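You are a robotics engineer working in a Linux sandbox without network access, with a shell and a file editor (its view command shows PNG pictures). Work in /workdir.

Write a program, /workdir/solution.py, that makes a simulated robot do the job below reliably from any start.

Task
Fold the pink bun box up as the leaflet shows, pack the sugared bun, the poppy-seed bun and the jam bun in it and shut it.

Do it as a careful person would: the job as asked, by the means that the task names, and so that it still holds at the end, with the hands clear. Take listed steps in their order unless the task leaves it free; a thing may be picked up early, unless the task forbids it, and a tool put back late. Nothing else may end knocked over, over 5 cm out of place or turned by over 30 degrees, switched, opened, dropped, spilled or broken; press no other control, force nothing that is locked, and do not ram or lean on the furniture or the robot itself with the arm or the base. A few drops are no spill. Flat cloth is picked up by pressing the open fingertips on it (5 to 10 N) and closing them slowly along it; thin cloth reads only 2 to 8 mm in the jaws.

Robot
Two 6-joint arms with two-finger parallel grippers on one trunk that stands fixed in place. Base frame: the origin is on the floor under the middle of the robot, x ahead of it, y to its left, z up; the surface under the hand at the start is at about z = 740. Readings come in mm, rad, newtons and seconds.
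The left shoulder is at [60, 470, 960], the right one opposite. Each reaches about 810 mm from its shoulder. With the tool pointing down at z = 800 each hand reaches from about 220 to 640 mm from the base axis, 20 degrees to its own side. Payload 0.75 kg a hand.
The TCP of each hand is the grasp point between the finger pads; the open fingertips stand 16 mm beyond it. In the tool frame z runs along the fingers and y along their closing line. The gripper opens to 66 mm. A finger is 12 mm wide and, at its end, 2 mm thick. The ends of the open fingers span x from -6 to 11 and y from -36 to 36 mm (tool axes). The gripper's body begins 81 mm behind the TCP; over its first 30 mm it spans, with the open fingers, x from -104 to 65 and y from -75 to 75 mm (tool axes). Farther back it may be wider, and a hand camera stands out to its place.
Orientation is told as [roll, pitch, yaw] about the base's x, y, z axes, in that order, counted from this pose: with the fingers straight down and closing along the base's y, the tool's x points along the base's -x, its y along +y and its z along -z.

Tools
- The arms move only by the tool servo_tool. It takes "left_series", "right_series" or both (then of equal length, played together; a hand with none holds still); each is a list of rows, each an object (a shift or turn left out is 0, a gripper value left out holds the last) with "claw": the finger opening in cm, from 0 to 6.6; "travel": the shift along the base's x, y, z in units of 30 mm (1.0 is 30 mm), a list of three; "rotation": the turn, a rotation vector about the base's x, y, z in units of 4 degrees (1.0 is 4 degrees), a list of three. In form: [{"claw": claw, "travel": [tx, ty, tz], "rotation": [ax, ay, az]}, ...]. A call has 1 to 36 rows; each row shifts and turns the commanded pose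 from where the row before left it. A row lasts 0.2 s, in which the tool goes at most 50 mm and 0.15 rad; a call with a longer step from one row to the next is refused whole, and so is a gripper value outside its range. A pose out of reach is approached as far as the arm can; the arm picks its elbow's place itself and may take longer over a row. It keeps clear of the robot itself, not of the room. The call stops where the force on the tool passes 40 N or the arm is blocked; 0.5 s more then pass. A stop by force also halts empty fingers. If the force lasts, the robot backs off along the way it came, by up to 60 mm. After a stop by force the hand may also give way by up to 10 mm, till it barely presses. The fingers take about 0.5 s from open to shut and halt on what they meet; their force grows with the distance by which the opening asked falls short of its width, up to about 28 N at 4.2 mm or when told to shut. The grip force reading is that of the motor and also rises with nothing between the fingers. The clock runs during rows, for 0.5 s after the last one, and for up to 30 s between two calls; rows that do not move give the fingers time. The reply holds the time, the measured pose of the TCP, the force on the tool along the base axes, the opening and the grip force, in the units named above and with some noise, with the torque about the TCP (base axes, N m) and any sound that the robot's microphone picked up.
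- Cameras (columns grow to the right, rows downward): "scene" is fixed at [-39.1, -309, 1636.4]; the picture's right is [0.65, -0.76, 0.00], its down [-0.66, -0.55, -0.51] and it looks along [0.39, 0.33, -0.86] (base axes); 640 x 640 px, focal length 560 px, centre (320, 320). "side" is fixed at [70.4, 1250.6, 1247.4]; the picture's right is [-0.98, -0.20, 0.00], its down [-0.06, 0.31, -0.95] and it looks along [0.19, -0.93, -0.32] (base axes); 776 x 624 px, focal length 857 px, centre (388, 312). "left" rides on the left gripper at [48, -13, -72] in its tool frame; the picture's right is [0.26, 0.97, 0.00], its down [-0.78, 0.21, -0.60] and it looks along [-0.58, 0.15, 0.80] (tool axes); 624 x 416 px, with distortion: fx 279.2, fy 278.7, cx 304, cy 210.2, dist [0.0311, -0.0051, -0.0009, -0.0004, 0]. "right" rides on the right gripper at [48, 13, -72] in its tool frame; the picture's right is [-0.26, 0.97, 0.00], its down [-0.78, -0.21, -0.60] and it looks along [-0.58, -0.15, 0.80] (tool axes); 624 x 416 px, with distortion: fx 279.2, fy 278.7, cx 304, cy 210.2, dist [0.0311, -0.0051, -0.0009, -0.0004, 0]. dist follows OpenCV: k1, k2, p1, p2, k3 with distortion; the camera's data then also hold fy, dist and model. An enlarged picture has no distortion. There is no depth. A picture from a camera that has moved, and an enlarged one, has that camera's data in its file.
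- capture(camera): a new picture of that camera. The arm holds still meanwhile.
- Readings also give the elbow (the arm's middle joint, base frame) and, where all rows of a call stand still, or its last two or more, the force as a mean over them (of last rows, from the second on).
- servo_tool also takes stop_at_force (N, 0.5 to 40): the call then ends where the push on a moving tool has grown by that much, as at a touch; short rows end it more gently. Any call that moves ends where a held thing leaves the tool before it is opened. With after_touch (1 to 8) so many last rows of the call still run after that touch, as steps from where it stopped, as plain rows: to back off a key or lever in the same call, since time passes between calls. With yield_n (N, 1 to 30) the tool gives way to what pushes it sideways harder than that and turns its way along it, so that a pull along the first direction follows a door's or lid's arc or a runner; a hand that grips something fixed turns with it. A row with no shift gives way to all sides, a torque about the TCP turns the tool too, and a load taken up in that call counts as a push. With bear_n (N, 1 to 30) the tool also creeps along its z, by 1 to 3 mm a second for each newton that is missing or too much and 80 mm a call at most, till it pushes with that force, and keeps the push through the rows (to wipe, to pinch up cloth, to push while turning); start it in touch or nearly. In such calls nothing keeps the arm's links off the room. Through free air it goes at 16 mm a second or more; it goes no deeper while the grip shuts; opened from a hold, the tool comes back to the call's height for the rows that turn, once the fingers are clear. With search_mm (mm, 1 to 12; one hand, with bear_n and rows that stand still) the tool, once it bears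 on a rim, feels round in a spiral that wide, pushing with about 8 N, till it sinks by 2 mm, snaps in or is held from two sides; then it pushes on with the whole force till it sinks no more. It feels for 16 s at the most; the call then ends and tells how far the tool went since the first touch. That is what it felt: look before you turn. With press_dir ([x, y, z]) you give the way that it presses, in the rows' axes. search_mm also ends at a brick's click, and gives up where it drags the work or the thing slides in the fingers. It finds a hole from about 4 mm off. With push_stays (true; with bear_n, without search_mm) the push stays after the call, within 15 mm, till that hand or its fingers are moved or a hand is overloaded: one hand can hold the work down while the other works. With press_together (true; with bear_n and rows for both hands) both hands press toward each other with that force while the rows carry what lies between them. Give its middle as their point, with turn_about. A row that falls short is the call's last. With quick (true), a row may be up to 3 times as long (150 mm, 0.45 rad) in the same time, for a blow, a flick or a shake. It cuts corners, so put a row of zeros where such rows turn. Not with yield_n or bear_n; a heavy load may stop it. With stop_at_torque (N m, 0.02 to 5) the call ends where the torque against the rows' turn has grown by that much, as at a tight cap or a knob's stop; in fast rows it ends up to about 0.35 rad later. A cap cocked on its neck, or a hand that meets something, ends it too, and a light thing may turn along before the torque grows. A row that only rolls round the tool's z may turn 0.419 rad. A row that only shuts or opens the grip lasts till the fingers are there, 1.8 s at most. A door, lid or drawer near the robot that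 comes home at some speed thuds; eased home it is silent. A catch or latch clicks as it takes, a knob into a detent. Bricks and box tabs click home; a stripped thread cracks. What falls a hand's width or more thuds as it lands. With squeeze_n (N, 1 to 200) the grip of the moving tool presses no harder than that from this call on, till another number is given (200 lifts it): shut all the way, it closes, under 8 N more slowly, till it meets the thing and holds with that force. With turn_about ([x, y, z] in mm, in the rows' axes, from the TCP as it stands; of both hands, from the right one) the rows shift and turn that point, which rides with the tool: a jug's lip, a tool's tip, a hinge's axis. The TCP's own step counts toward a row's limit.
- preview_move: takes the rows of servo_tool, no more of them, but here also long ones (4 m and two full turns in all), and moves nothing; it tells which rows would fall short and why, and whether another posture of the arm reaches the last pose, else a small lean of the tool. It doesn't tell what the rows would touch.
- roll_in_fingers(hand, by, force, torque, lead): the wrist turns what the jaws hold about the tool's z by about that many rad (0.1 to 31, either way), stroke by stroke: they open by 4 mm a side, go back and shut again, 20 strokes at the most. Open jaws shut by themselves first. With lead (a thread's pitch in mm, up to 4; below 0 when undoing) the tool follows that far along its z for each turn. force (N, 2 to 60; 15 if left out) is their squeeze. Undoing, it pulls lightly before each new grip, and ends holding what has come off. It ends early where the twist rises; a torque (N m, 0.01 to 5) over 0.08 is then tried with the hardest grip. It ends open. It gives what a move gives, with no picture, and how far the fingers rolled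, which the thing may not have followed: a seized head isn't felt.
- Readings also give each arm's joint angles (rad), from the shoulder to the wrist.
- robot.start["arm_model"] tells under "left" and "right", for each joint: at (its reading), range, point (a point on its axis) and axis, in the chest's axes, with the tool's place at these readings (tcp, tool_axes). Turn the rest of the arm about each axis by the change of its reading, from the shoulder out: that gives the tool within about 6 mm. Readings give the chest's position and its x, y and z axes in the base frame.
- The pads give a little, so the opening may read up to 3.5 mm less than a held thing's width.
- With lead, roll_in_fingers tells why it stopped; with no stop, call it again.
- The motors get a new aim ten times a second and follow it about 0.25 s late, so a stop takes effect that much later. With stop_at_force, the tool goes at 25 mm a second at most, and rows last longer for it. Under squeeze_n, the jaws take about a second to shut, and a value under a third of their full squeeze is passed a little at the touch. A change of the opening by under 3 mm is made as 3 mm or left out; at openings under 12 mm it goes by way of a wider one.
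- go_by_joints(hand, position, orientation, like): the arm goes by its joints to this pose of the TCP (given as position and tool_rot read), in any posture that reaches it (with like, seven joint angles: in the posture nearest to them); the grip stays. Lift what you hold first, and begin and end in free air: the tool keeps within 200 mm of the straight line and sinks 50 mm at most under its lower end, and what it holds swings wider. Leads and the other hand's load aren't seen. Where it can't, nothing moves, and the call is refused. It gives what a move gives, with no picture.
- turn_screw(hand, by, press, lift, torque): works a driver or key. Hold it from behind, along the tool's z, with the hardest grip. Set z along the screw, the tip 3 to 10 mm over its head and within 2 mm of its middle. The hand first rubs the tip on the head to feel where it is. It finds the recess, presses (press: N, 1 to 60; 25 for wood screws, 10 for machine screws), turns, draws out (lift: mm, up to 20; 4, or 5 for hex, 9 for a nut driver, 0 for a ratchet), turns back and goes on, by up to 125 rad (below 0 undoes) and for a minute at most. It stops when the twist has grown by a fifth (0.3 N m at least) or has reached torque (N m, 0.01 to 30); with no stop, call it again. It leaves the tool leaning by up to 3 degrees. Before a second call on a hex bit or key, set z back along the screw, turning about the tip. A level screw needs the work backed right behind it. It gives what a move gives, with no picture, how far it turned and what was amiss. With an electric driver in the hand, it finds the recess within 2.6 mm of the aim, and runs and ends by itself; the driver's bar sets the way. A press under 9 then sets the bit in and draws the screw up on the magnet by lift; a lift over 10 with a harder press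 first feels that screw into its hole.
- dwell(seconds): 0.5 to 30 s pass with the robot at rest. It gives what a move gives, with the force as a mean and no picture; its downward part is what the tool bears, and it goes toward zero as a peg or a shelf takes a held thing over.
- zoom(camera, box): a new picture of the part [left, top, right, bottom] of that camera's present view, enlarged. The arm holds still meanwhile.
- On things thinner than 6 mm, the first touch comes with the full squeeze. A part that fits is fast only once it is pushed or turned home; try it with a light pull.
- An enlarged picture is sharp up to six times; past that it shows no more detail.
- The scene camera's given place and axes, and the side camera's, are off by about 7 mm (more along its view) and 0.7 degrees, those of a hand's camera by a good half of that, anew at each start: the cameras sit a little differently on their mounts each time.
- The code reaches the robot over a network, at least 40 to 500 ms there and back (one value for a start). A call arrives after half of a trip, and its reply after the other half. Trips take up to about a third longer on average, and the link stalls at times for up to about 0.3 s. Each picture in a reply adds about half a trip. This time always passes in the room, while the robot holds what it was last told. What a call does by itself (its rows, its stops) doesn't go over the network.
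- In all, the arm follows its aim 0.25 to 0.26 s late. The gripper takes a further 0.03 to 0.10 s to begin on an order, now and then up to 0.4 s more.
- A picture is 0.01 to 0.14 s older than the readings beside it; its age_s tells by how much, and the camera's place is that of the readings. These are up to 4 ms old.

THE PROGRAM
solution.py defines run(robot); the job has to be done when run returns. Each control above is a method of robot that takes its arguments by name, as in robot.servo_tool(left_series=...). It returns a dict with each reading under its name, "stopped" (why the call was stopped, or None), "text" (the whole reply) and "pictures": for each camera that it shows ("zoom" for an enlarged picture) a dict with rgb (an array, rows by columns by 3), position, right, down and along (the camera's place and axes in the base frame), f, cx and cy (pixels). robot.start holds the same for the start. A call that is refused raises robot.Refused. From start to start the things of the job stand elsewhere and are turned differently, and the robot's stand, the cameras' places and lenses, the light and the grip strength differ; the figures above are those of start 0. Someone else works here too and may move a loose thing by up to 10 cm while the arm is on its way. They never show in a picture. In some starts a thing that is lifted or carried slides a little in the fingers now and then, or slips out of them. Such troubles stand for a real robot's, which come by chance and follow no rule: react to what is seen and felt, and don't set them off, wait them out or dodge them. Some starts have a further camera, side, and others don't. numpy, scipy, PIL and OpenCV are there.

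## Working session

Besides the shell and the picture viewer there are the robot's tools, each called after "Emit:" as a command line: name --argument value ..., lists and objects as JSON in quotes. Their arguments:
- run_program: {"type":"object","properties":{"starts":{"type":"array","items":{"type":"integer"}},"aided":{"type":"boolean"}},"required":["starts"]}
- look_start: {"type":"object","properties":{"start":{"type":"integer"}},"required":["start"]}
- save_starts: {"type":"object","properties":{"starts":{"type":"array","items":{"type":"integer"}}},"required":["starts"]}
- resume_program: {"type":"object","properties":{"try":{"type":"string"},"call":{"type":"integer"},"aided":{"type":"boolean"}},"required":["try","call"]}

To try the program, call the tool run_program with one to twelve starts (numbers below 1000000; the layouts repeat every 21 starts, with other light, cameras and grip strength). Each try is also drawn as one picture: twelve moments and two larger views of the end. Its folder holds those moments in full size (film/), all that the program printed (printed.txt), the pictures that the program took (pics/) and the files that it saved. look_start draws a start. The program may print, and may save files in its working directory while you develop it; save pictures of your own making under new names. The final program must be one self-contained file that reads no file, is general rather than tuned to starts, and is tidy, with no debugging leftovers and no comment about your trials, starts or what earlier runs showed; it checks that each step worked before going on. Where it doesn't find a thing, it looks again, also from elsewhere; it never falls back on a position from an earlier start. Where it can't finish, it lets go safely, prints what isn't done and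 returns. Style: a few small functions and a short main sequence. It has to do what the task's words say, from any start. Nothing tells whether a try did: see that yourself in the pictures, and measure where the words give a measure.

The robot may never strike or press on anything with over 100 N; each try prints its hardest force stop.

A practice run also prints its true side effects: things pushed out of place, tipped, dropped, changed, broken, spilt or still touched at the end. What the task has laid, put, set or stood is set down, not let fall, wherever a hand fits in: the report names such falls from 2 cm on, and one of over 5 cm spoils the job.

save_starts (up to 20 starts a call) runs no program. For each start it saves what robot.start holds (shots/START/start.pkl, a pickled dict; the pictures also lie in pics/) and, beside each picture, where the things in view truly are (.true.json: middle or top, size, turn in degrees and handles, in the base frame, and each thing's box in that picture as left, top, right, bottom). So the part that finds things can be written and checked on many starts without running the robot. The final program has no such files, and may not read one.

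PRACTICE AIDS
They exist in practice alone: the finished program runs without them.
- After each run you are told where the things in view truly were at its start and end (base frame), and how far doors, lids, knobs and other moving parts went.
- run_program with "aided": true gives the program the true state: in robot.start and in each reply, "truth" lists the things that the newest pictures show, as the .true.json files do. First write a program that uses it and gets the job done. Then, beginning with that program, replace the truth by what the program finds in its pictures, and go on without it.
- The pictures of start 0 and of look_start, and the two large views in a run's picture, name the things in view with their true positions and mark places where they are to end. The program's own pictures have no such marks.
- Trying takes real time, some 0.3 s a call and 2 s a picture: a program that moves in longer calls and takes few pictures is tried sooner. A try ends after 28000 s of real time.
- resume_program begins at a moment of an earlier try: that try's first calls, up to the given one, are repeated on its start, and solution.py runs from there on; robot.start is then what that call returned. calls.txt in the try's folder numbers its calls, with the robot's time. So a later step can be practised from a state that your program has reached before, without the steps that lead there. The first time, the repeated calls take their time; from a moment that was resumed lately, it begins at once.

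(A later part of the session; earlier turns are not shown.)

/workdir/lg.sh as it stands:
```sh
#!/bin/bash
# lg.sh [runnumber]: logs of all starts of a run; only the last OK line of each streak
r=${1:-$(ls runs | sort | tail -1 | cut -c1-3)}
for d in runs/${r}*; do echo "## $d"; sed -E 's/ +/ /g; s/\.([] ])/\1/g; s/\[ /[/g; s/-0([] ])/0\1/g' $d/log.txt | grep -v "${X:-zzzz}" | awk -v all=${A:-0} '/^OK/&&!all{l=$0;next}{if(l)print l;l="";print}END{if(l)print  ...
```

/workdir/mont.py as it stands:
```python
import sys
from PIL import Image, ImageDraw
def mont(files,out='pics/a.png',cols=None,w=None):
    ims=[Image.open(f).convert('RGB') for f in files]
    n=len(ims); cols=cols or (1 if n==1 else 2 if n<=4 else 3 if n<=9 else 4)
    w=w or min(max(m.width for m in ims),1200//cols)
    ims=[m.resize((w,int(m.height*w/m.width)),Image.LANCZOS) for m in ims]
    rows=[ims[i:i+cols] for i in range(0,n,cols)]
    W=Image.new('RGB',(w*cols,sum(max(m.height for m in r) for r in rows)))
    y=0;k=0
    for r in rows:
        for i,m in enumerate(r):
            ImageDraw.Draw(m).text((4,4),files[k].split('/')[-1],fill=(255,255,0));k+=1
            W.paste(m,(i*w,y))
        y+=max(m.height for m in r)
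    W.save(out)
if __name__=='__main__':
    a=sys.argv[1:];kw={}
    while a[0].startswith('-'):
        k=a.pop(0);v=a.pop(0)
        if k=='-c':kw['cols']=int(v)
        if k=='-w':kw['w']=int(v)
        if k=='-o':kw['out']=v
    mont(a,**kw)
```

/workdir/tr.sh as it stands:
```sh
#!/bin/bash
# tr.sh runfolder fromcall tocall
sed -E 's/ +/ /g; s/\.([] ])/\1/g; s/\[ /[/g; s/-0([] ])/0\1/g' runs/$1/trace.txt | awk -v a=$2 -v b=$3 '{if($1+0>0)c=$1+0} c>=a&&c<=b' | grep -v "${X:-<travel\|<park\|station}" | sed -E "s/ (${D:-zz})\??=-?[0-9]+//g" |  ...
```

```bash
cd /workdir; X='look<locate<approach\|TEXT.*click' W=200 ./lg.sh
```

```text
## runs/092_start105
 search<survey [284 162 -14] err[2 -1 0] 
OK 0 c=37 t=53 [282 163 741] -14 t0 | err[6 -1 0] [353 176 0] [345 50 0]
 STOP 190 row 4 (left hand): the held thing left the tool; the commanded pose is now the [2 -1 -1] [0 0 0]
OK 10 c=581 t=1108 [341 49 741] 1 t0 front?=90 back?=89 lbe=90 lfe=90 lo=90 lt=90 li=90 rbe?=90 rfe?=90 ro?=90 rt?=90 ri?=90 | err[9 -1 0] 
 bun sugared [297 -202 762] coarse [16 14 0] fine [6 0 0] inbox [-58 -248 22]
 bun sugared [354 107 754] coarse [10 -3 0] fine [9 -1 0] inbox [5 59 14]
OK 11 c=616 t=1174 [341 49 741] 1 t0 front?=90 back?=89 lbe?=90 lfe=90 lo=90 lt=89 li=90 rbe?=90 rfe?=90 ro?=90 rt?=90 ri?=90 | err[9 -1 0] 
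 bun poppy-seed [381 -192 762] coarse [4 0 0] fine [6 0 0] inbox [27 -240 22]
 bun poppy-seed [359 -11 754] coarse [6 3 0] fine [7 0 0] inbox [9 -59 14]
OK 12 c=644 t=1227 [341 50 741] 1 t0 front?=90 back?=89 lbe?=90 lfe=90 lo=90 lt=89 li=90 rbe?=90 rfe?=90 ro?=90 rt?=90 ri?=90 | err[8 -2 0] 
 bun jam [465 -182 762] coarse [3 -2 0] fine [8 -2 0] inbox [112 -232 22]
 bun jam [337 49 754] coarse [9 -1 0] fine [8 -2 0] inbox [-12 1 14]
OK 14 c=753 t=1450 [347 55 741] -3 t0 front?=89 back?=91 lid?=91 tuck?=88 lw=98 lbe=90 lfe=90 lo=90 lt=89 li=90 rw?=102 rbe?=90 rfe?=90 ro?=90 rt?=89 ri?=90 | err[7 0 0] lw-6
## runs/092_start106
 search<survey [364 114 18] err[-2 2 -3] 
OK 0 c=36 t=55 [366 112 741] 21 t0 | err[-2 4 0] [353 176 0] [341 58 0]
 TROUBLE 171 arrange<lift_edges the box does not slide into place | [360 170 741] 3 t0 
OK 3 c=414 t=759 [363 190 741] 0 t0 front=89 lbe=95 lfe=-13 rbe?=11 rfe?=-13 ri?=16 | err[-3 5 0] lbe-7 lfe+13
 TROUBLE 435 check<sweep_over<fold_back_ear the right back ear does not stay folded | [364 190 741] 0 t0 front=89 lbe=95 lfe=-13 rbe=8 rfe?=-13 ri?=16
OK 10 c=799 t=1520 [344 55 741] -2 t0 front?=90 back?=89 lbe=90 lfe=90 lo=90 lt=87 li=93 rbe?=90 rfe?=90 ro?=90 rt?=90 ri?=90 | err[-2 3 1] 
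 bun sugared [385 -185 762] coarse [-6 6 0] fine [-2 4 0] inbox [48 -242 22]
 bun sugared [362 111 754] coarse [-4 3 0] fine [-4 4 0] inbox [19 53 14]
OK 11 c=828 t=1577 [344 55 741] -2 t0 front?=90 back?=89 lbe=90 lfe=90 lo=90 lt=86 li=93 rbe?=90 rfe?=90 ro?=90 rt?=90 ri?=90 | err[-2 3 1] lt+4
 bun poppy-seed [469 -197 762] coarse [-4 6 0] fine [-2 6 0] inbox [133 -252 22]
 bun poppy-seed [358 -6 754] coarse [-3 9 0] fine [-4 6 0] inbox [18 -65 14]
OK 12 c=857 t=1633 [344 55 741] -2 t0 front?=90 back?=89 lbe=90 lfe=90 lo=90 lt=86 li=93 rbe?=90 rfe?=90 ro?=90 rt?=90 ri?=90 | err[-2 4 1] lt+4
 bun jam [553 -209 762] coarse [-6 6 0] fine [-2 4 0] inbox [218 -263 22]
 bun jam [343 55 754] coarse [-4 4 0] fine [-4 4 0] inbox [1 -4 14]
OK 14 c=967 t=1862 [356 54 741] -7 t0 front?=89 back?=91 lid?=91 tuck?=88 lw=96 lbe=90 lfe=90 lo=90 lt=86 li=93 rw?=103 rbe?=90 rfe?=90 ro?=90 rt?=89 ri?=90 | err[-3 6 1] lw-4 lt+4
## runs/092_start108
 search<survey [368 270 2] err[-14 5 -1] 
OK 0 c=37 t=50 [382 265 741] 3 t0 | err[-5 1 -1] [353 210 0] [345 50 0]
 STOP 199 row 4 (left hand): the held thing left the tool; the commanded pose is now the [-2 1 -1] [0 0 0]
OK 1 c=206 t=353 [367 226 741] -1 t0 front=8 lbe=22 rbe?=20 ri?=16 | err[-5 0 -1] 
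 226 look<check<sweep_over<fold_front left False 44 / 90 err[-7 1 1] lfe+13 rfe+16
OK 4 c=303 t=526 [365 210 741] 0 t0 front=85 lbe=92 lfe=-13 rbe?=94 rfe?=-16 ri?=16 | err[-4 1 0] front-4 lfe+13
 TEXT 554.1 right hand out of reach, approached as far as the arm can: row 1 (row 1: the arm would meet the robot's body; short by 9.0 mm and 0.017 rad)
 TROUBLE 323 move<settle<roll_ear an arm cannot go where it has to | [364 210 741] 1 t0 front=80 lbe=92 lfe=-13 rbe?=94 rfe=-12 ri=16
OK 6 c=420 t=715 [373 211 741] 4 t0 front=77 lbe=92 lfe=-12 rbe?=94 rfe?=90 ro?=40 rt?=7 ri?=92 | err[-6 2 -1] lfe+12
 TROUBLE 491 lock_wall<close_side the right wall does not click home | [327 215 757] 32 t18 front=72 back=42 lbe=90 lfe=-10 rbe=78 rfe=88 ro=51 rt=18 ri=82
 503 look<review left False 11 / 233 err[44 -3 -28] front+7 back+48 lfe+10 rbe+20 ro+37 rt-8 ri+9
 503 look<review scene False 12 / 330 err[44 -3 -28] front+7 back+48 lfe+10 rbe+20 ro+37 rt-8 ri+9
 search<review [339 224 28] err[12 9 -4] front+7 back+48 lfe+10 rbe+20 ro+37 rt-8 ri+9
 504 look<locate<review left False 113 / 287 err[12 9 -4] front+7 back-16 lfe+10 rbe+20 ro+5 rt-8 ri-7
 TROUBLE 507 travel<approach<take_wall the left hand cannot reach its work | [327 215 757] 32 t18 front=72 back?=42 lbe=90 lfe=-10 rbe?=78 rfe?=88 ro?=51 rt?=18 ri?=82
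 513 look<review scene False 213 / 357 err[-9 0 -1] front+7 back-19 lfe+10 rbe+19 ro+4 rt-9 ri-8
 TROUBLE 516 travel<approach<take_wall the left hand cannot reach its work | [327 215 757] 32 t18 front=72 back=42 lbe=90 lfe=-10 rbe?=78 rfe?=88 ro?=51 rt?=18 ri?=82
 520 look<review scene False 214 / 358 err[-9 0 -1] front+7 back-19 lbe+4 lfe+10 rbe+19 ro+4 rt-9 ri-8
 TROUBLE 523 travel<approach<take_wall the left hand cannot reach its work | [327 215 757] 32 t18 front=72 back=42 lbe=90 lfe=-10 rbe?=78 rfe?=88 ro?=51 rt?=18 ri?=82
 527 look<review scene False 187 / 333 err[-9 0 -1] front+7 back-19 lbe+4 lfe+10 rbe+19 ro+8 rt-8 ri-8
 TROUBLE 530 travel<approach<take_wall the left hand cannot reach its work | [327 215 757] 32 t18 front=72 back=42 lbe=90 lfe=-10 rbe?=78 rfe?=88 ro?=51 rt?=18 ri?=82
FAILED 7 lock the right wall
## runs/092_start109
 search<survey [332 74 -36] err[-5 5 3] 
OK 0 c=36 t=46 [337 69 741] -39 t0 | err[-5 2 0] [353 176 0] [345 50 0]
 62 look<locate<drag<arrange left False 23 / 178 err[-22 9 18] 
 63 look<locate<drag<arrange scene False 25 / 257 err[-22 9 18] 
 search<locate<drag<arrange [368 164 -19] err[-6 -3 0] 
 TROUBLE 63 locate<drag<arrange the box was moved | [374 167 741] -19 t0 
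OK 2 c=373 t=612 [365 178 741] -1 t0 front=88 lbe=14 lfe=-13 rbe?=23 rfe?=-13 ri?=16 | err[-10 -1 0] lfe+13
 414 look<check<sweep_over<fold_back_ear scene False 137 / 232 err[-8 1 0] lbe-5 rfe+13
OK 10 c=760 t=1282 [355 48 741] 2 t0 front?=91 back?=89 lbe=90 lfe=90 lo=90 lt=92 li=87 rbe?=90 rfe?=90 ro?=90 rt?=92 ri?=88 | err[-6 1 0] 
 bun sugared [573 -305 762] coarse [-14 4 0] fine [-6 2 0] inbox [212 -361 22]
 bun sugared [367 107 754] coarse [-4 -2 0] fine [-7 2 0] inbox [19 57 14]
OK 11 c=784 t=1330 [355 48 741] 2 t0 front?=91 back?=89 lbe=90 lfe=90 lo=90 lt=92 li=87 rbe?=90 rfe?=90 ro?=90 rt?=92 ri?=88 | err[-6 1 0] 
 bun poppy-seed [499 -263 762] coarse [-8 3 0] fine [-6 3 0] inbox [140 -316 22]
 bun poppy-seed [370 -11 754] coarse [-4 4 0] fine [-6 3 0] inbox [19 -61 14]
OK 12 c=811 t=1378 [355 48 741] 2 t0 front?=91 back?=89 lbe=90 lfe=90 lo=90 lt=92 li=87 rbe?=90 rfe?=90 ro?=90 rt?=92 ri?=88 | err[-6 1 0] 
 bun jam [426 -220 762] coarse [-8 2 0] fine [-6 0 0] inbox [68 -271 22]
 bun jam [351 47 754] coarse [-5 2 0] fine [-6 2 0] inbox [2 -2 14]
OK 14 c=915 t=1575 [361 54 741] -3 t0 front?=89 back?=91 lid?=91 tuck?=88 lw=97 lbe=90 lfe=90 lo=90 lt=92 li=88 rw?=103 rbe?=90 rfe?=90 ro?=90 rt?=92 ri?=88 | err[-6 2 0] lw-5
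## runs/092_start110
 search<survey [304 162 -28] err[3 -1 -1] 
OK 0 c=36 t=44 [301 163 741] -27 t0 | err[-1 5 1] [353 176 0] [338 66 0]
 STOP 162 row 6 (left hand): the held thing left the tool; the commanded pose is now the [1 -1 0] [1 1 0]
OK 2 c=292 t=486 [369 182 741] -4 t0 front=88 lbe=20 lfe=-11 rbe?=19 rfe?=-11 ri?=16 | err[-6 2 1] lfe+11
 TROUBLE 311 check<sweep_over<fold_back_ear the left back ear does not stay folded | [369 182 741] -4 t0 front=88 lbe=8 lfe?=-11 rbe=19 rfe=-11 ri=16
OK 3 c=369 t=598 [363 188 741] -1 t0 front=88 lbe=94 lfe=-11 rbe?=19 rfe?=-11 ri?=16 | err[-2 8 0] lbe-6 lfe+11
 TROUBLE 390 check<sweep_over<fold_back_ear the right back ear does not stay folded | [364 188 741] -1 t0 front=88 lbe=94 lfe=-11 rbe=9 rfe?=-11 ri?=16
OK 10 c=745 t=1227 [342 61 741] -1 t0 front?=91 back?=89 lbe=90 lfe=90 lo=90 lt=88 li=92 rbe?=90 rfe?=90 ro?=90 rt?=90 ri?=90 | err[0 7 1] 
 bun sugared [413 -176 762] coarse [1 9 0] fine [2 9 0] inbox [70 -244 22]
 bun sugared [360 124 754] coarse [-3 0 0] fine [0 8 0] inbox [18 56 14]
OK 11 c=779 t=1284 [342 61 741] -1 t0 front?=91 back?=89 lbe=90 lfe=90 lo=90 lt=88 li=92 rbe?=90 rfe?=90 ro?=90 rt?=90 ri?=90 | err[0 7 1] 
 bun poppy-seed [426 -260 762] coarse [3 9 0] fine [4 9 0] inbox [83 -329 22]
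 bun poppy-seed [356 4 754] coarse [2 9 0] fine [1 8 0] inbox [13 -65 14]
OK 12 c=811 t=1336 [342 61 741] -1 t0 front?=91 back?=89 lbe=90 lfe=90 lo=90 lt=88 li=92 rbe?=90 rfe?=90 ro?=90 rt?=90 ri?=90 | err[1 8 1] 
 bun jam [438 -344 762] coarse [4 10 0] fine [4 9 0] inbox [93 -413 22]
 bun jam [340 62 754] coarse [0 7 0] fine [0 8 0] inbox [-3 -7 14]
OK 14 c=929 t=1548 [353 62 741] -5 t0 front?=89 back?=91 lid?=92 tuck?=88 lw=96 lbe=90 lfe=90 lo=90 lt=87 li=92 rw?=103 rbe?=90 rfe?=90 ro?=90 rt?=89 ri?=90 | err[1 7 1] lw-4
## runs/092_start115
 search<survey [332 194 -24] err[12 5 -2] 
OK 10 c=735 t=1374 [340 52 741] -3 t0 front?=90 back?=89 lbe?=90 lfe=90 lo=90 lt=89 li=91 rbe?=90 rfe?=90 ro?=90 rt?=92 ri?=88 | err[3 -1 0] 
 bun sugared [425 -266 762] coarse [0 2 0] fine [4 -2 0] inbox [98 -313 22]
 bun sugared [358 110 754] coarse [2 -4 0] fine [2 -1 0] inbox [12 60 14]
OK 11 c=762 t=1428 [340 52 741] -3 t0 front?=90 back?=89 lbe?=90 lfe=90 lo=90 lt=89 li=91 rbe?=90 rfe?=90 ro?=90 rt?=92 ri?=88 | err[2 -1 0] 
 bun poppy-seed [357 -216 762] coarse [2 0 0] fine [3 0 0] inbox [28 -266 22]
 bun poppy-seed [353 -8 754] coarse [1 2 0] fine [1 0 0] inbox [14 -58 14]
OK 12 c=790 t=1481 [340 52 741] -3 t0 front?=90 back?=89 lbe?=90 lfe=90 lo=90 lt=89 li=91 rbe?=90 rfe?=90 ro?=90 rt?=92 ri?=88 | err[2 -1 0] 
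 bun jam [289 -165 762] coarse [2 0 0] fine [2 0 0] inbox [-42 -219 22]
 808 look<locate<deliver<pack_bun right False 49 / 88 err[2 -1 0] 
 bun jam [339 52 754] coarse [1 -1 0] fine [2 -2 0] inbox [-4 1 14]
OK 14 c=895 t=1696 [354 58 741] -11 t0 front?=89 back?=91 lid?=92 tuck?=88 lw=97 lbe?=90 lfe=90 lo=90 lt=88 li=91 rw?=103 rbe?=90 rfe?=90 ro?=90 rt?=91 ri?=88 | err[2 -1 0] lw-5
## runs/092_start116
 search<survey [356 258 -14] err[28 12 -5] 
OK 0 c=35 t=49 [328 246 741] -9 t0 | err[-2 -2 0] [353 205 0] [345 50 0]
 STOP 55 row 14 (left hand): the force on the tool passed its limit at 40 N (the reading [2 -2 3] [4 5 -1]
 TROUBLE 55 move<drag<arrange stopped in row 14 (left hand): the force on the tool passed its limit at 40 N (the readings are from after the stop); the commanded pose is now the me | [348 223 741] -6 
OK 1 c=321 t=534 [356 205 741] -2 t0 front=7 lbe=18 rbe?=18 ri?=16 | err[-2 -2 0] 
 345 look<check<sweep_over<fold_front left False 45 / 92 err[-3 -2 0] lfe+17 rfe+17
OK 10 c=756 t=1317 [348 52 741] -2 t0 front?=90 back?=89 lbe=90 lfe=90 lo=90 lt=90 li=90 rbe?=90 rfe?=90 ro?=90 rt?=90 ri?=90 | err[0 -2 -1] 
 bun sugared [493 -21 762] coarse [-2 -8 0] fine [-2 -2 0] inbox [143 -203 22]
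 bun sugared [360 113 754] coarse [-1 -7 0] fine [0 -1 0] inbox [16 63 14]
OK 11 c=837 t=1454 [345 51 741] 0 t0 front?=90 back?=89 lbe=90 lfe=90 lo=90 lt=90 li=90 rbe?=90 rfe?=90 ro?=90 rt?=89 ri?=90 | err[-1 -1 0] 
 bun poppy-seed [569 -60 762] coarse [-4 -2 0] fine [-2 -2 0] inbox [222 -240 22]
 bun poppy-seed [360 -8 754] coarse [-1 0 0] fine [-2 0 0] inbox [16 -56 14]
OK 12 c=916 t=1588 [344 49 741] 0 t0 front?=90 back?=90 lbe=90 lfe=90 lo=90 lt=90 li=90 rbe?=90 rfe?=90 ro?=90 rt?=89 ri?=90 | err[0 -1 0] 
 bun jam [645 -99 762] coarse [-6 -2 0] fine [-2 -2 0] inbox [301 -147 22]
 bun jam [337 49 754] coarse [4 -1 0] fine [-1 0 0] inbox [-7 1 14]
OK 14 c=1033 t=1817 [354 57 741] -3 t0 front?=89 back?=91 lid?=91 tuck?=88 lw=96 lbe=90 lfe=90 lo=90 lt=89 li=90 rw?=103 rbe?=90 rfe?=90 ro?=90 rt?=88 ri?=91 | err[-1 -2 -1] lw-4
## runs/092_start124
 search<survey [428 210 12] err[-4 16 0] 
OK 1 c=217 t=428 [369 194 741] 1 t0 front=13 lbe=10 rbe?=22 ri?=16 | err[-6 1 0] 
 238 look<check<sweep_over<fold_front left False 58 / 104 err[-6 1 0] lfe+14 rfe+14
OK 2 c=244 t=491 [371 197 741] 1 t0 front=90 lbe=10 lfe=-14 rbe?=22 rfe?=-14 ri?=16 | err[-7 -2 0] lfe+14
 STOP 258 row 4 (left hand): the held thing left the tool; the commanded pose is now the [-1 0 -1] [1 0 1]
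OK 3 c=291 t=590 [371 189 741] 1 t0 front=90 lbe=95 lfe=-14 rbe?=22 rfe?=-14 ri?=16 | err[-5 1 0] front-7 lbe-7 lfe+14
 TROUBLE 313 check<sweep_over<fold_back_ear the right back ear does not stay folded | [372 189 741] 1 t0 front=90 lbe=95 lfe=-14 rbe=10 rfe?=-14 ri?=16
OK 5 c=414 t=822 [370 194 741] 0 t0 front=76 lbe=94 lfe=-14 rbe?=94 rfe=91 ri?=16 | err[-6 3 2] lbe-6 lfe+14 rfe+89
 search<locate<approach<crease_inner [364 185 2] err[-6 -9 2] lbe-6 lfe+14 rfe+89
OK 6 c=462 t=924 [373 193 741] 1 t0 front=76 lbe=94 lfe=-14 rbe?=94 rfe=91 ro?=38 rt?=9 ri?=92 | err[-7 2 0] lbe-4 lfe+14 rfe+89
 STOP 506 row 8 (left hand): the force on the tool passed its limit at 40 N (the readings [3 1 0] [3 0 0]
 TROUBLE 506 move<press_home<lock_wall stopped in row 8 (left hand): the force on the tool passed its limit at 40 N (the readings are from after the stop); the commanded pose is now the mea | [400 181
 519 look<review left False 79 / 254 err[-3 16 -18] back+44 lfe+14 rfe+90 ro+37 rt-4 ri+5
 519 look<review scene False 24 / 312 err[-3 16 -18] back+44 lfe+14 rfe+90 ro+37 rt-4 ri+5
 search<review [447 211 50] err[77 32 30] back+44 lfe+14 rfe+90 ro+37 rt-4 ri+5
 520 look<locate<review left False 60 / 284 err[77 32 30] back-52 lfe+14 rfe+90 ro+37 rt+36 ri-11
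 521 look<locate<review scene False 43 / 371 err[77 32 30] back-52 lfe+14 rfe+90 ro+37 rt+36 ri-11
 search<locate<review [439 195 42] err[69 16 22] back-52 lfe+14 rfe+90 ro+37 rt+36 ri-11
 521 look<locate<review scene False 50 / 370 err[69 16 22] back-52 lfe+14 rfe+90 ro+37 rt+36 ri-11
 521 look<locate<review left False 59 / 280 err[69 16 22] back-52 lfe+14 rfe+90 ro+37 rt+36 ri-11
 TROUBLE 521 locate<review the box is not to be seen | [370 179 779] 20 t46 front=77 back=46 lbe=89 lfe=-14 rbe?=78 rfe=89 ro=51 rt=13 ri=88
 529 look<review left False 57 / 284 err[69 16 22] back-52 lfe+14 rfe+90 ro+37 rt+36 ri-11
 529 look<review scene False 54 / 374 err[69 16 22] back-52 lfe+14 rfe+90 ro+37 rt+36 ri-11
 search<review [439 195 42] err[69 16 22] back-52 lfe+14 rfe+90 ro+37 rt+36 ri-11
 530 look<locate<review left False 57 / 280 err[69 16 22] back-52 lfe+14 rfe+90 ro+37 rt+36 ri-11
 531 look<locate<review scene False 50 / 377 err[69 16 22] back-52 lfe+14 rfe+90 ro+37 rt+36 ri-11
 search<locate<review [455 211 50] err[85 32 30] back-52 lfe+14 rfe+90 ro+37 rt+36 ri-11
 531 look<locate<review scene False 45 / 371 err[85 32 30] back-52 lfe+14 rfe+90 ro+37 rt+36 ri-11
 531 look<locate<review left False 51 / 286 err[85 32 30] back-52 lfe+14 rfe+90 ro+37 rt+36 ri-11
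 TROUBLE 531 locate<review the box is not to be seen | [370 179 779] 20 t46 front=77 back=46 lbe=89 lfe=-14 rbe?=78 rfe=89 ro=51 rt=13 ri=88
 537 look<review left False 50 / 278 err[85 32 30] back-52 lfe+14 rfe+90 ro+37 rt+36 ri-11
 537 look<review scene False 41 / 371 err[85 32 30] back-52 lfe+14 rfe+90 ro+37 rt+36 ri-11
 search<review [455 215 48] err[85 36 28] back-52 lfe+14 rfe+90 ro+37 rt+36 ri-11
 538 look<locate<review left False 49 / 290 err[85 36 28] back-52 lfe+14 rfe+90 ro+37 rt+36 ri-11
 539 look<locate<review scene False 45 / 371 err[85 36 28] back-52 lfe+14 rfe+90 ro+37 rt+36 ri-11
 search<locate<review [455 215 48] err[85 36 28] back-52 lfe+14 rfe+90 ro+37 rt+36 ri-11
 539 look<locate<review scene False 45 / 371 err[85 36 28] back-52 lfe+14 rfe+90 ro+37 rt+36 ri-11
 539 look<locate<review left False 46 / 289 err[85 36 28] back-52 lfe+14 rfe+90 ro+37 rt+36 ri-11
 TROUBLE 539 locate<review the box is not to be seen | [370 179 779] 20 t46 front=77 back=46 lbe=89 lfe=-14 rbe?=78 rfe=89 ro=51 rt=13 ri=88
 545 look<review left False 49 / 288 err[85 36 28] back-52 lfe+14 rfe+90 ro+37 rt+36 ri-11
 545 look<review scene False 45 / 371 err[85 36 28] back-52 lfe+14 rfe+90 ro+37 rt+36 ri-11
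 search<review [455 211 48] err[85 32 28] back-52 lfe+14 rfe+90 ro+37 rt+36 ri-11
 546 look<locate<review left False 50 / 286 err[85 32 28] back-52 lfe+14 rfe+90 ro+53 rt-4 ri-11
 547 look<locate<review scene False 40 / 365 err[85 32 28] back-52 lfe+14 rfe+90 ro+53 rt-4 ri-11
 search<locate<review [451 199 52] err[81 20 32] back-52 lfe+14 rfe+90 ro+53 rt-4 ri-11
 547 look<locate<review scene False 26 / 374 err[81 20 32] back-52 lfe+14 rfe+90 ro+53 rt-4 ri-11
 547 look<locate<review left False 54 / 276 err[81 20 32] back-52 lfe+14 rfe+90 ro+53 rt-4 ri-11
 TROUBLE 547 locate<review the box is not to be seen | [370 179 779] 20 t46 front=77 back=46 lbe=89 lfe=-14 rbe?=78 rfe=89 ro=51 rt=13 ri=88
FAILED 7 lock the right wall
```

```bash
cd /workdir && D='lbe|lfe' W=240 ./tr.sh 092_start124 385 416 | grep -v "^ [0-9]* settle" ; echo; D='lbe|lfe' W=240 ./tr.sh 092_start124 463 507 | grep -v "^ [0-9]* settle"
```

```text
 385 look<locate<approach<take_wall left True 163 / 184 err[-6 0 0] lbe-6 lfe+14 rfe+14
 391 grip<take_wall<fold_front_ear l tip[-61 59 36] off[1 1 0] F[-1 1 1] w1.1 | [368 196 741] 0 t0 front=76 rbe=94 rfe=-14 ri?=16
 392 take_wall<fold_front_ear l tip[-61 59 36] off[1 1 0] F[0 0 8] w1.1 | [369 196 741] 0 t0 front=76 rbe=94 rfe=-14 ri?=16
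 393 travel<approach<roll_ear r tip[-96 -596 281] off[-1 0 1] F[1 -1 0] w65.9 | [369 196 741] 0 t0 front=76 rbe=94 rfe=-14 ri?=16
 398 look<locate<approach<roll_ear right True 121 / 137 err[-8 0 0] lbe-7 lfe+14 rfe+14
 404 roll_ear<fold_front_ear r tip[-54 -77 27] off[4 -2 -1] F[-1 -4 -1] w9.7 | [371 198 741] 2 t0 front=75 rbe=94 rfe=172 ri=16
 405 roll_ear<fold_front_ear r tip[-39 -74 85] off[-1 1 -3] F[2 3 -1] w65.5 | [371 198 741] 2 t0 front=75 rbe=94 rfe=91 ri=16
 407 look<check<roll_ear<fold_front_ear right True 145 / 160 err[-7 -2 0] lbe-6 lfe+14 rfe+89
 407 look<check<roll_ear<fold_front_ear scene True 318 / 346 err[-7 -1 0] lbe-6 lfe+14 rfe+89
OK 5 c=414 t=822 [370 194 741] 0 t0 front=76 rbe?=94 rfe=91 ri?=16 | err[-6 3 2] lbe-6 lfe+14 rfe+89
 415 travel<hold<crease_side l tip[-87 204 280] off[1 -2 0] F[2 -1 0] w66.1 | [370 194 741] 0 t0 front=76 rbe?=94 rfe=91 ri?=16

 463 travel<approach<raise_back l tip[-91 205 281] off[3 -1 1] F[4 -1 1] w66.1 | [373 193 741] 1 t0 front=76 rbe?=94 rfe?=91 ro?=38 rt?=9 ri?=92
 469 look<locate<approach<raise_back left True 89 / 141 err[-6 2 0] lbe-4 lfe+14
 475 grip<raise_back<close_side l tip[61 102 42] off[-1 -1 1] F[-2 1 0] w1.1 | [373 195 741] 0 t0 front=76 rbe=94 rfe?=91 ro?=38 rt?=9 ri?=92
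 476 raise_back<close_side l tip[13 104 10] off[-1 1 -1] F[2 -1 2] w1.1 | [374 195 741] 1 t0 front=76 back=84 rbe=94 rfe=91 ro?=38 rt?=9 ri?=92
 477 look<check<raise_back<close_side scene True 283 / 297 err[-6 -1 1] lfe+14 rfe+89
 478 raise_back<close_side l tip[12 104 7] off[-2 1 0] F[1 1 4] w1.1 | [373 195 741] 1 t0 front=76 back=87 rbe=94 rfe=91 ro?=38 rt?=9 ri?=92
 479 look<look<raise_back<close_side scene True 280 / 293 err[-5 -1 1] lfe+14 rfe+89
 480 raise_back<close_side l tip[12 105 6] off[-2 1 -1] F[0 1 3] w1.1 | [374 195 741] 1 t0 front=76 back=89 rbe=94 rfe=91 ro?=38 rt?=9 ri?=92
 481 look<look<raise_back<close_side scene True 275 / 294 err[-6 -1 1] lfe+14 rfe+89
 482 travel<approach<raise_wall r tip[-115 -590 280] off[0 1 0] F[-1 0 0] w66.1 | [373 195 741] 1 t0 front=76 back=89 rbe=94 rfe=91 ro?=38 rt?=9 ri?=92
 489 look<locate<approach<raise_wall right True 86 / 94 err[-6 0 1] lfe+14
 492 raise_wall<lock_wall<close_side r tip[-9 -103 60] off[3 -2 -1] F[-1 -3 0] w66.1 | [373 195 741] 1 t0 front?=76 back?=89 rbe=94 rfe=91 ro=86 rt=9 ri=93
 493 raise_wall<lock_wall<close_side r tip[-8 -104 52] off[1 -1 2] F[-1 -3 26] w66.1 | [373 195 741] 1 t0 front?=76 back?=89 rbe=107 rfe=107 ro=91 rt=18 ri=92
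 494 raise_wall<lock_wall<close_side r tip[-7 -100 52] off[0 0 0] F[2 2 7] w66.1 | [373 195 741] 1 t0 front?=76 back?=89 rbe=94 rfe=103 ro=90 rt=13 ri=98
 495 let_go<lock_wall<close_side l tip[12 104 6] off[-2 1 -1] F[-1 0 0] w1.1 | [374 195 741] 1 t0 front?=76 back?=89 rbe=94 rfe=103 ro=90 rt=13 ri=98
 496 grip<let_go<lock_wall<close_side l tip[13 105 7] off[-1 2 0] F[0 0 0] w34.0 | [374 195 741] 1 t0 front=77 back?=89 rbe=94 rfe=91 ro=90 rt=12 ri=99
 497 let_go<lock_wall<close_side l tip[-26 104 86] off[0 0 -1] F[2 -1 -2] w34.0 | [374 195 741] 1 t0 front=77 back?=89 rbe=93 rfe=91 ro=90 rt=12 ri=100
 498 travel<lock_wall<close_side l tip[-29 103 252] off[-3 -1 -1] F[0 0 -1] w34.0 | [374 195 741] 1 t0 front=77 back=59 lid=-2 rbe=93 rfe=91 ro=90 rt=12 ri=101
 504 lock_wall<close_side l tip[16 -80 33] off[13 4 13] F[-6 13 19] w0.0 | [389 186 741] -1 t0 front=77 back=59 rbe=89 rfe=89 ro=89 rt=26 ri=113
 505 press_home<lock_wall<close_side r tip[1 -107 52] off[8 -6 -1] F[-1 -7 8] w66.1 | [389 187 741] -1 t0 front=77 back=60 rbe=90 rfe=90 ro=90 rt=30 ri=114
 STOP 506 row 8 (left hand): the force on the tool passed its limit at 40 N (the readings [3 1 0] [3 0 0]
 TROUBLE 506 move<press_home<lock_wall stopped in row 8 (left hand): the force on the tool passed its limit at 40 N (the readings are from after the stop); the commanded pose is now the mea | [400 181 741] -1 t0 front=77 back=60 rbe=90 rfe=
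```

```bash
cd /workdir && D='lbe|lfe|ri|rbe' W=240 ./tr.sh 092_start108 303 372 | grep -v "^ [0-9]* settle<take"; python3 mont.py runs/092_start108/v*trouble.png runs/092_start124/v*trouble.png
```

```text
 304 travel<approach<take_wall l tip[-90 189 281] off[0 1 1] F[-2 1 -2] w65.9 | [365 210 741] 0 t0 front=85 rfe?=-16
 308 look<locate<approach<take_wall left True 136 / 153 err[-5 1 0] front-5 lfe+13 rfe+16
 310 grip<take_wall<fold_front_ear l tip[-60 57 36] off[0 -1 0] F[1 0 0] w0.6 | [364 210 741] 1 t0 front=81 rfe=-16
 311 take_wall<fold_front_ear l tip[-61 58 36] off[-1 0 -1] F[1 -2 7] w0.6 | [364 210 741] 1 t0 front=80 rfe=-16
 312 travel<approach<roll_ear r tip[-92 -612 280] off[-1 0 0] F[1 1 -1] w65.9 | [364 210 741] 1 t0 front=80 rfe=-16
 318 look<locate<approach<roll_ear right True 94 / 106 err[-4 1 -1] lfe+13 rfe+16
 319 settle<roll_ear<fold_front_ear r tip[-82 -119 25] off[2 2 2] F[1 3 1] w1.9 | [364 210 741] 1 t0 front=80 rfe=-12
 320 settle<roll_ear<fold_front_ear r tip[-81 -119 24] off[2 1 1] F[2 6 -2] w1.9 | [364 210 741] 1 t0 front=80 rfe=-12
 321 settle<roll_ear<fold_front_ear r tip[-84 -122 21] off[0 -2 -2] F[0 0 0] w1.9 | [364 210 741] 1 t0 front=80 rfe=-12
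 322 settle<roll_ear<fold_front_ear r tip[-84 -119 25] off[0 2 2] F[1 3 -2] w1.9 | [364 210 741] 1 t0 front=80 rfe=-12
 TEXT 554.1 right hand out of reach, approached as far as the arm can: row 1 (row 1: the arm would meet the robot's body; short by 9.0 mm and 0.017 rad)
 TROUBLE 323 move<settle<roll_ear an arm cannot go where it has to | [364 210 741] 1 t0 front=80 rfe=-12
 337 look<review left True 279 / 294 err[-7 0 0] lfe+13 rfe+12
 337 look<review scene True 371 / 386 err[-6 0 0] lfe+13 rfe+12
 338 look<locate<review left True 297 / 313 err[-7 0 0] lfe+13 rfe+12
 341 travel<approach<take_wall l tip[-89 192 279] off[-2 0 -1] F[-2 1 -1] w65.9 | [371 211 741] 2 t0 front=81 rfe?=-12
 345 look<locate<approach<take_wall left True 116 / 134 err[-6 0 0] lfe+13 rfe+12
 348 grip<take_wall<fold_front_ear l tip[-61 58 36] off[0 0 0] F[0 0 0] w0.6 | [369 211 741] 3 t0 front=78 rfe=-12
 349 take_wall<fold_front_ear l tip[-60 58 35] off[1 0 -1] F[0 -1 6] w0.6 | [370 211 741] 2 t0 front=77 rfe=-12
 350 travel<approach<roll_ear r tip[-118 -606 281] off[-2 1 1] F[-2 -1 -1] w65.9 | [370 211 741] 2 t0 front=77 rfe=-12
 356 look<locate<approach<roll_ear right True 96 / 104 err[-5 -1 0] lfe+13 rfe+11
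 357 settle<roll_ear<fold_front_ear r tip[-84 -123 21] off[0 -3 -2] F[0 -1 -1] w1.9 | [370 211 741] 2 t0 front=77 rfe=-12
 358 settle<roll_ear<fold_front_ear r tip[-83 -121 22] off[1 -1 -1] F[0 0 -1] w1.9 | [370 211 741] 2 t0 front=77 rfe=-12
 359 settle<roll_ear<fold_front_ear r tip[-84 -120 23] off[0 0 0] F[-1 -3 0] w1.9 | [370 211 741] 2 t0 front=77 rfe=-12
 360 roll_ear<fold_front_ear r tip[-55 -77 29] off[3 -1 0] F[2 -1 -1] w8.6 | [372 213 741] 4 t0 front=77 rfe=172
 361 roll_ear<fold_front_ear r tip[-41 -74 92] off[-3 1 3] F[-1 -5 0] w65.9 | [372 213 741] 3 t0 front=77 rfe=90
 363 look<check<roll_ear<fold_front_ear right True 137 / 140 err[-5 -1 0] lfe+13
 363 look<check<roll_ear<fold_front_ear scene True 287 / 287 err[-5 0 0] lfe+13
OK 5 c=370 t=624 [370 211 741] 3 t0 front=77 rfe?=90 | err[-3 2 0] lfe+12
 371 travel<hold<crease_side l tip[-87 191 281] off[0 -2 1] F[2 0 1] w65.9 | [370 211 741] 3 t0 front=77 rfe?=90
```

View /workdir/pics/a.png

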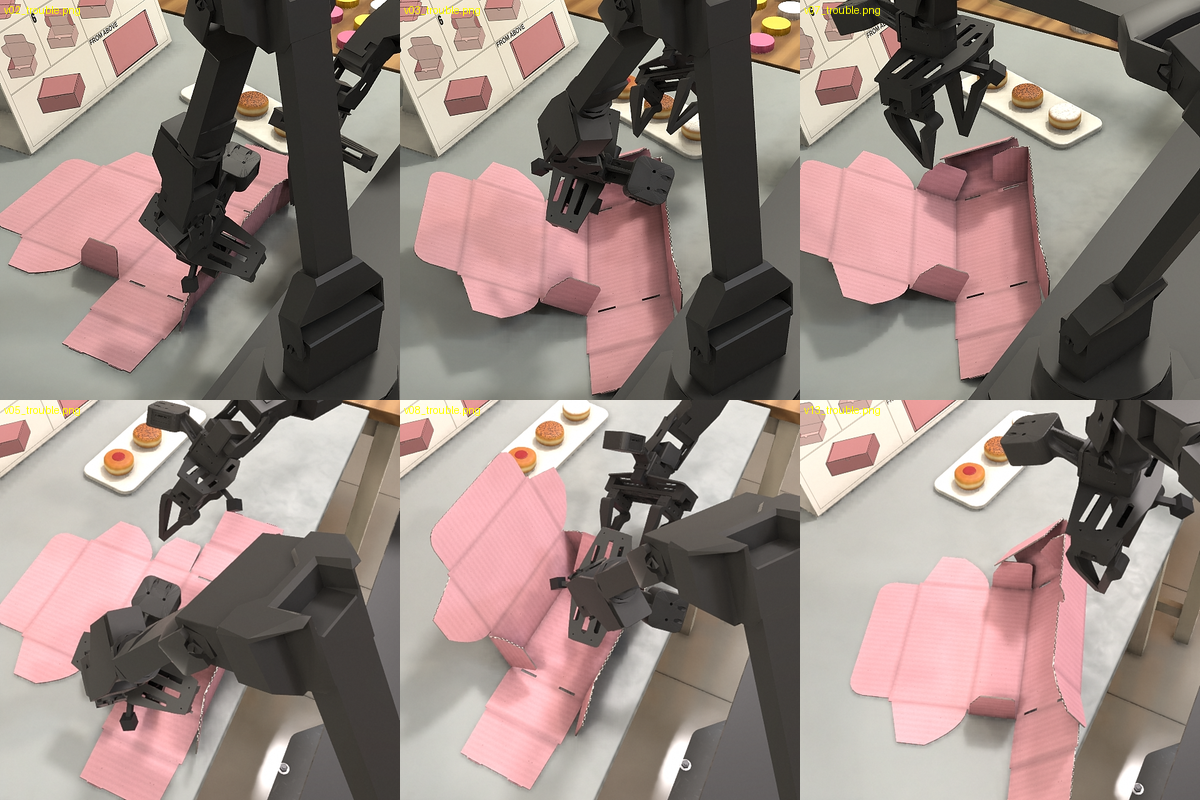

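```bash
cd /workdir && D='lbe|lfe' W=240 ./tr.sh 092_start108 446 492 | grep -v "^ [0-9]* settle"
```

```text
 448 raise_wall<lock_wall<close_side r tip[-9 -102 60] off[2 -1 -1] F[1 0 -2] w65.9 | [372 213 742] 3 t1 front?=77 back?=90 rbe=94 rfe=90 ro=85 rt=7 ri=93
 449 raise_wall<lock_wall<close_side r tip[-7 -102 52] off[1 1 2] F[0 0 23] w65.9 | [372 213 741] 3 t0 front?=77 back?=90 rbe=94 rfe=104 ro=90 rt=16 ri=97
 450 raise_wall<lock_wall<close_side r tip[-7 -98 52] off[0 2 0] F[4 4 6] w65.9 | [372 213 741] 3 t0 front?=77 back?=90 rbe=95 rfe=102 ro=90 rt=13 ri=102
 451 let_go<lock_wall<close_side l tip[13 105 5] off[0 1 -2] F[0 0 0] w0.6 | [372 213 741] 3 t0 front?=77 back?=90 rbe=94 rfe=101 ro=90 rt=13 ri=102
 452 grip<let_go<lock_wall<close_side l tip[15 104 6] off[2 -1 -1] F[1 -1 -1] w33.9 | [372 213 741] 3 t0 front?=77 back?=90 rbe=92 rfe=90 ro=90 rt=11 ri=104
 453 let_go<lock_wall<close_side l tip[-26 103 89] off[1 -3 1] F[1 0 -2] w33.9 | [372 213 741] 3 t0 front=78 back?=90 rbe=92 rfe=90 ro=90 rt=11 ri=105
 454 travel<lock_wall<close_side l tip[-25 103 254] off[2 -2 1] F[0 0 0] w33.9 | [372 213 741] 3 t0 front=78 back=59 lid=-2 rbe=92 rfe=90 ro=90 rt=11 ri=105
 459 lock_wall<close_side l tip[13 -83 31] off[10 1 11] F[-2 10 13] w0.0 | [383 206 741] 1 t0 front=78 back=59 rbe=89 rfe=90 ro=90 rt=29 ri=116
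 460 press_home<lock_wall<close_side r tip[0 -106 51] off[7 -5 -1] F[-1 -9 8] w65.9 | [382 204 741] 2 t0 front=78 back=60 rbe=90 rfe=90 ro=90 rt=33 ri=113
 461 press_home<lock_wall<close_side l tip[23 -94 28] off[20 8 16] F[-3 19 18] w0.0 | [392 197 741] 2 t0 front=79 back=61 rbe=90 rfe=90 ro=90 rt=36 ri=114
 462 press_home<lock_wall<close_side r tip[10 -115 50] off[17 -13 -1] F[-2 -15 15] w65.9 l tip[24 -95 28] off[21 7 16] F[-2 17 16] w0.0 | [394 196 741] 2 t0 front=79 back=61 rbe=90 rfe=90 ro=90 rt=37 ri=113
 464 press_home<lock_wall<close_side r tip[10 -116 50] off[18 -14 -1] F[-4 -16 22] w65.9 l tip[24 -95 28] off[21 6 16] F[-1 16 16] w0.0 | [395 196 741] 1 t0 front=79 back=62 rbe=90 rfe=90 ro=90 rt=38 ri=113
 466 press_home<lock_wall<close_side r tip[8 -115 48] off[16 -11 -3] F[0 -14 24] w65.9 l tip[21 -96 24] off[18 3 12] F[1 12 13] w0.0 | [396 194 741] -1 t0 front=79 back=62 rbe=90 rfe=90 ro=90 rt=35 ri=117
 468 press_home<lock_wall<close_side r tip[8 -115 48] off[16 -11 -2] F[2 -4 22] w65.9 l tip[15 -90 22] off[12 2 8] F[2 4 4] w0.0 | [396 194 741] -1 t0 front=79 back=62 rbe=90 rfe=90 ro=90 rt=36 ri=111
 470 press_home<lock_wall<close_side r tip[8 -114 48] off[16 -11 -2] F[-1 -8 30] w65.9 l tip[14 -88 21] off[11 4 7] F[0 6 6] w0.0 | [396 193 741] -1 t0 front=79 back=62 rbe=90 rfe=90 ro=90 rt=36 ri=110
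 472 press_home<lock_wall<close_side r tip[8 -114 47] off[16 -11 -2] F[1 -5 32] w66.2 l tip[14 -88 20] off[11 4 6] F[1 6 6] w0.0 | [396 193 741] -1 t0 front=79 back=62 rbe=90 rfe=90 ro=90 rt=37 ri=110
 474 press_home<lock_wall<close_side l tip[8 -81 21] off[5 3 1] F[1 2 2] w0.0 r tip[5 -107 48] off[13 -7 -5] F[4 -2 5] w65.9 | [380 200 741] 7 t0 front=79 back=63 rbe=90 rfe=90 ro=90 rt=35 ri=111
 475 press_home<lock_wall<close_side r tip[-4 -107 41] off[4 -6 -12] F[2 0 -1] w65.9 | [365 196 741] 19 t0 front=79 back=63 rbe=89 rfe=90 ro=90 rt=32 ri=113
 476 press_home<lock_wall<close_side l tip[5 -101 15] off[2 0 3] F[-1 6 4] w0.0 | [341 167 741] 39 t0 front=79 back=63 rbe=90 rfe=90 ro=90 rt=38 ri=116
 477 press_home<lock_wall<close_side r tip[2 -117 30] off[9 -15 -22] F[3 -3 3] w65.9 l tip[1 -105 16] off[-2 -3 4] F[0 4 2] w0.0 | [339 160 741] 40 t0 front=78 back=63 rbe=89 rfe=89 ro=90 rt=37 ri=114
 479 press_home<lock_wall<close_side r tip[1 -119 29] off[9 -17 -22] F[1 -4 9] w65.9 l tip[1 -106 17] off[-2 -5 5] F[-1 5 2] w0.0 | [342 160 741] 37 t0 front=78 back=63 rbe=89 rfe=89 ro=90 rt=36 ri=114
 481 press_home<lock_wall<close_side r tip[1 -120 28] off[9 -17 -23] F[2 -5 14] w65.9 l tip[-1 -105 16] off[-4 -6 4] F[1 1 0] w0.0 | [346 161 742] 35 t1 front=77 back=63 rbe=89 rfe=89 ro=89 rt=32 ri=111
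 483 press_home<lock_wall<close_side r tip[-7 -119 25] off[2 -16 -25] F[-2 -7 18] w65.9 l tip[-3 -97 15] off[-6 -5 1] F[1 -1 -1] w0.0 | [347 168 748] 35 t7 front=74 back=60 rbe=90 rfe=89 ro=90 rt=23 ri=113
 485 press_home<lock_wall<close_side r tip[-7 -118 24] off[1 -15 -26] F[-1 -6 21] w66.2 l tip[-3 -95 14] off[-6 -3 0] F[-3 3 -2] w0.0 | [348 169 748] 34 t8 front=73 back=60 rbe=90 rfe=89 ro=89 rt=22 ri=111
 487 press_home<lock_wall<close_side r tip[-7 -118 23] off[1 -15 -26] F[-3 -8 27] w66.2 l tip[-2 -94 14] off[-5 -3 0] F[-1 0 -2] w0.0 | [348 170 748] 34 t8 front=72 back=59 rbe=90 rfe=89 ro=90 rt=21 ri=112
 489 press_home<lock_wall<close_side l tip[0 -82 17] off[-3 2 -3] F[-3 2 -2] w0.0 r tip[-5 -110 29] off[3 -9 -24] F[2 -2 -1] w65.9 | [352 183 751] 34 t8 front=71 back=59 rbe=90 rfe=89 ro=90 rt=20 ri=112
 490 lock_wall<close_side l tip[-8 2 102] off[-1 0 -1] F[-2 1 -1] w34.6 | [348 188 743] 33 t2 front=71 back=58 rbe=89 rfe=89 ro=89 rt=20 ri=104
 491 lock_wall<close_side r tip[-11 -153 93] off[-1 2 0] F[1 1 -2] w65.9 | [327 215 757] 32 t18 front=72 back=42 rbe=78 rfe=88 ro=51 rt=18 ri=82
 TROUBLE 491 lock_wall<close_side the right wall does not click home | [327 215 757] 32 t18 front=72 back=42 rbe=78 rfe=88 ro=51 rt=18 ri=82
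```

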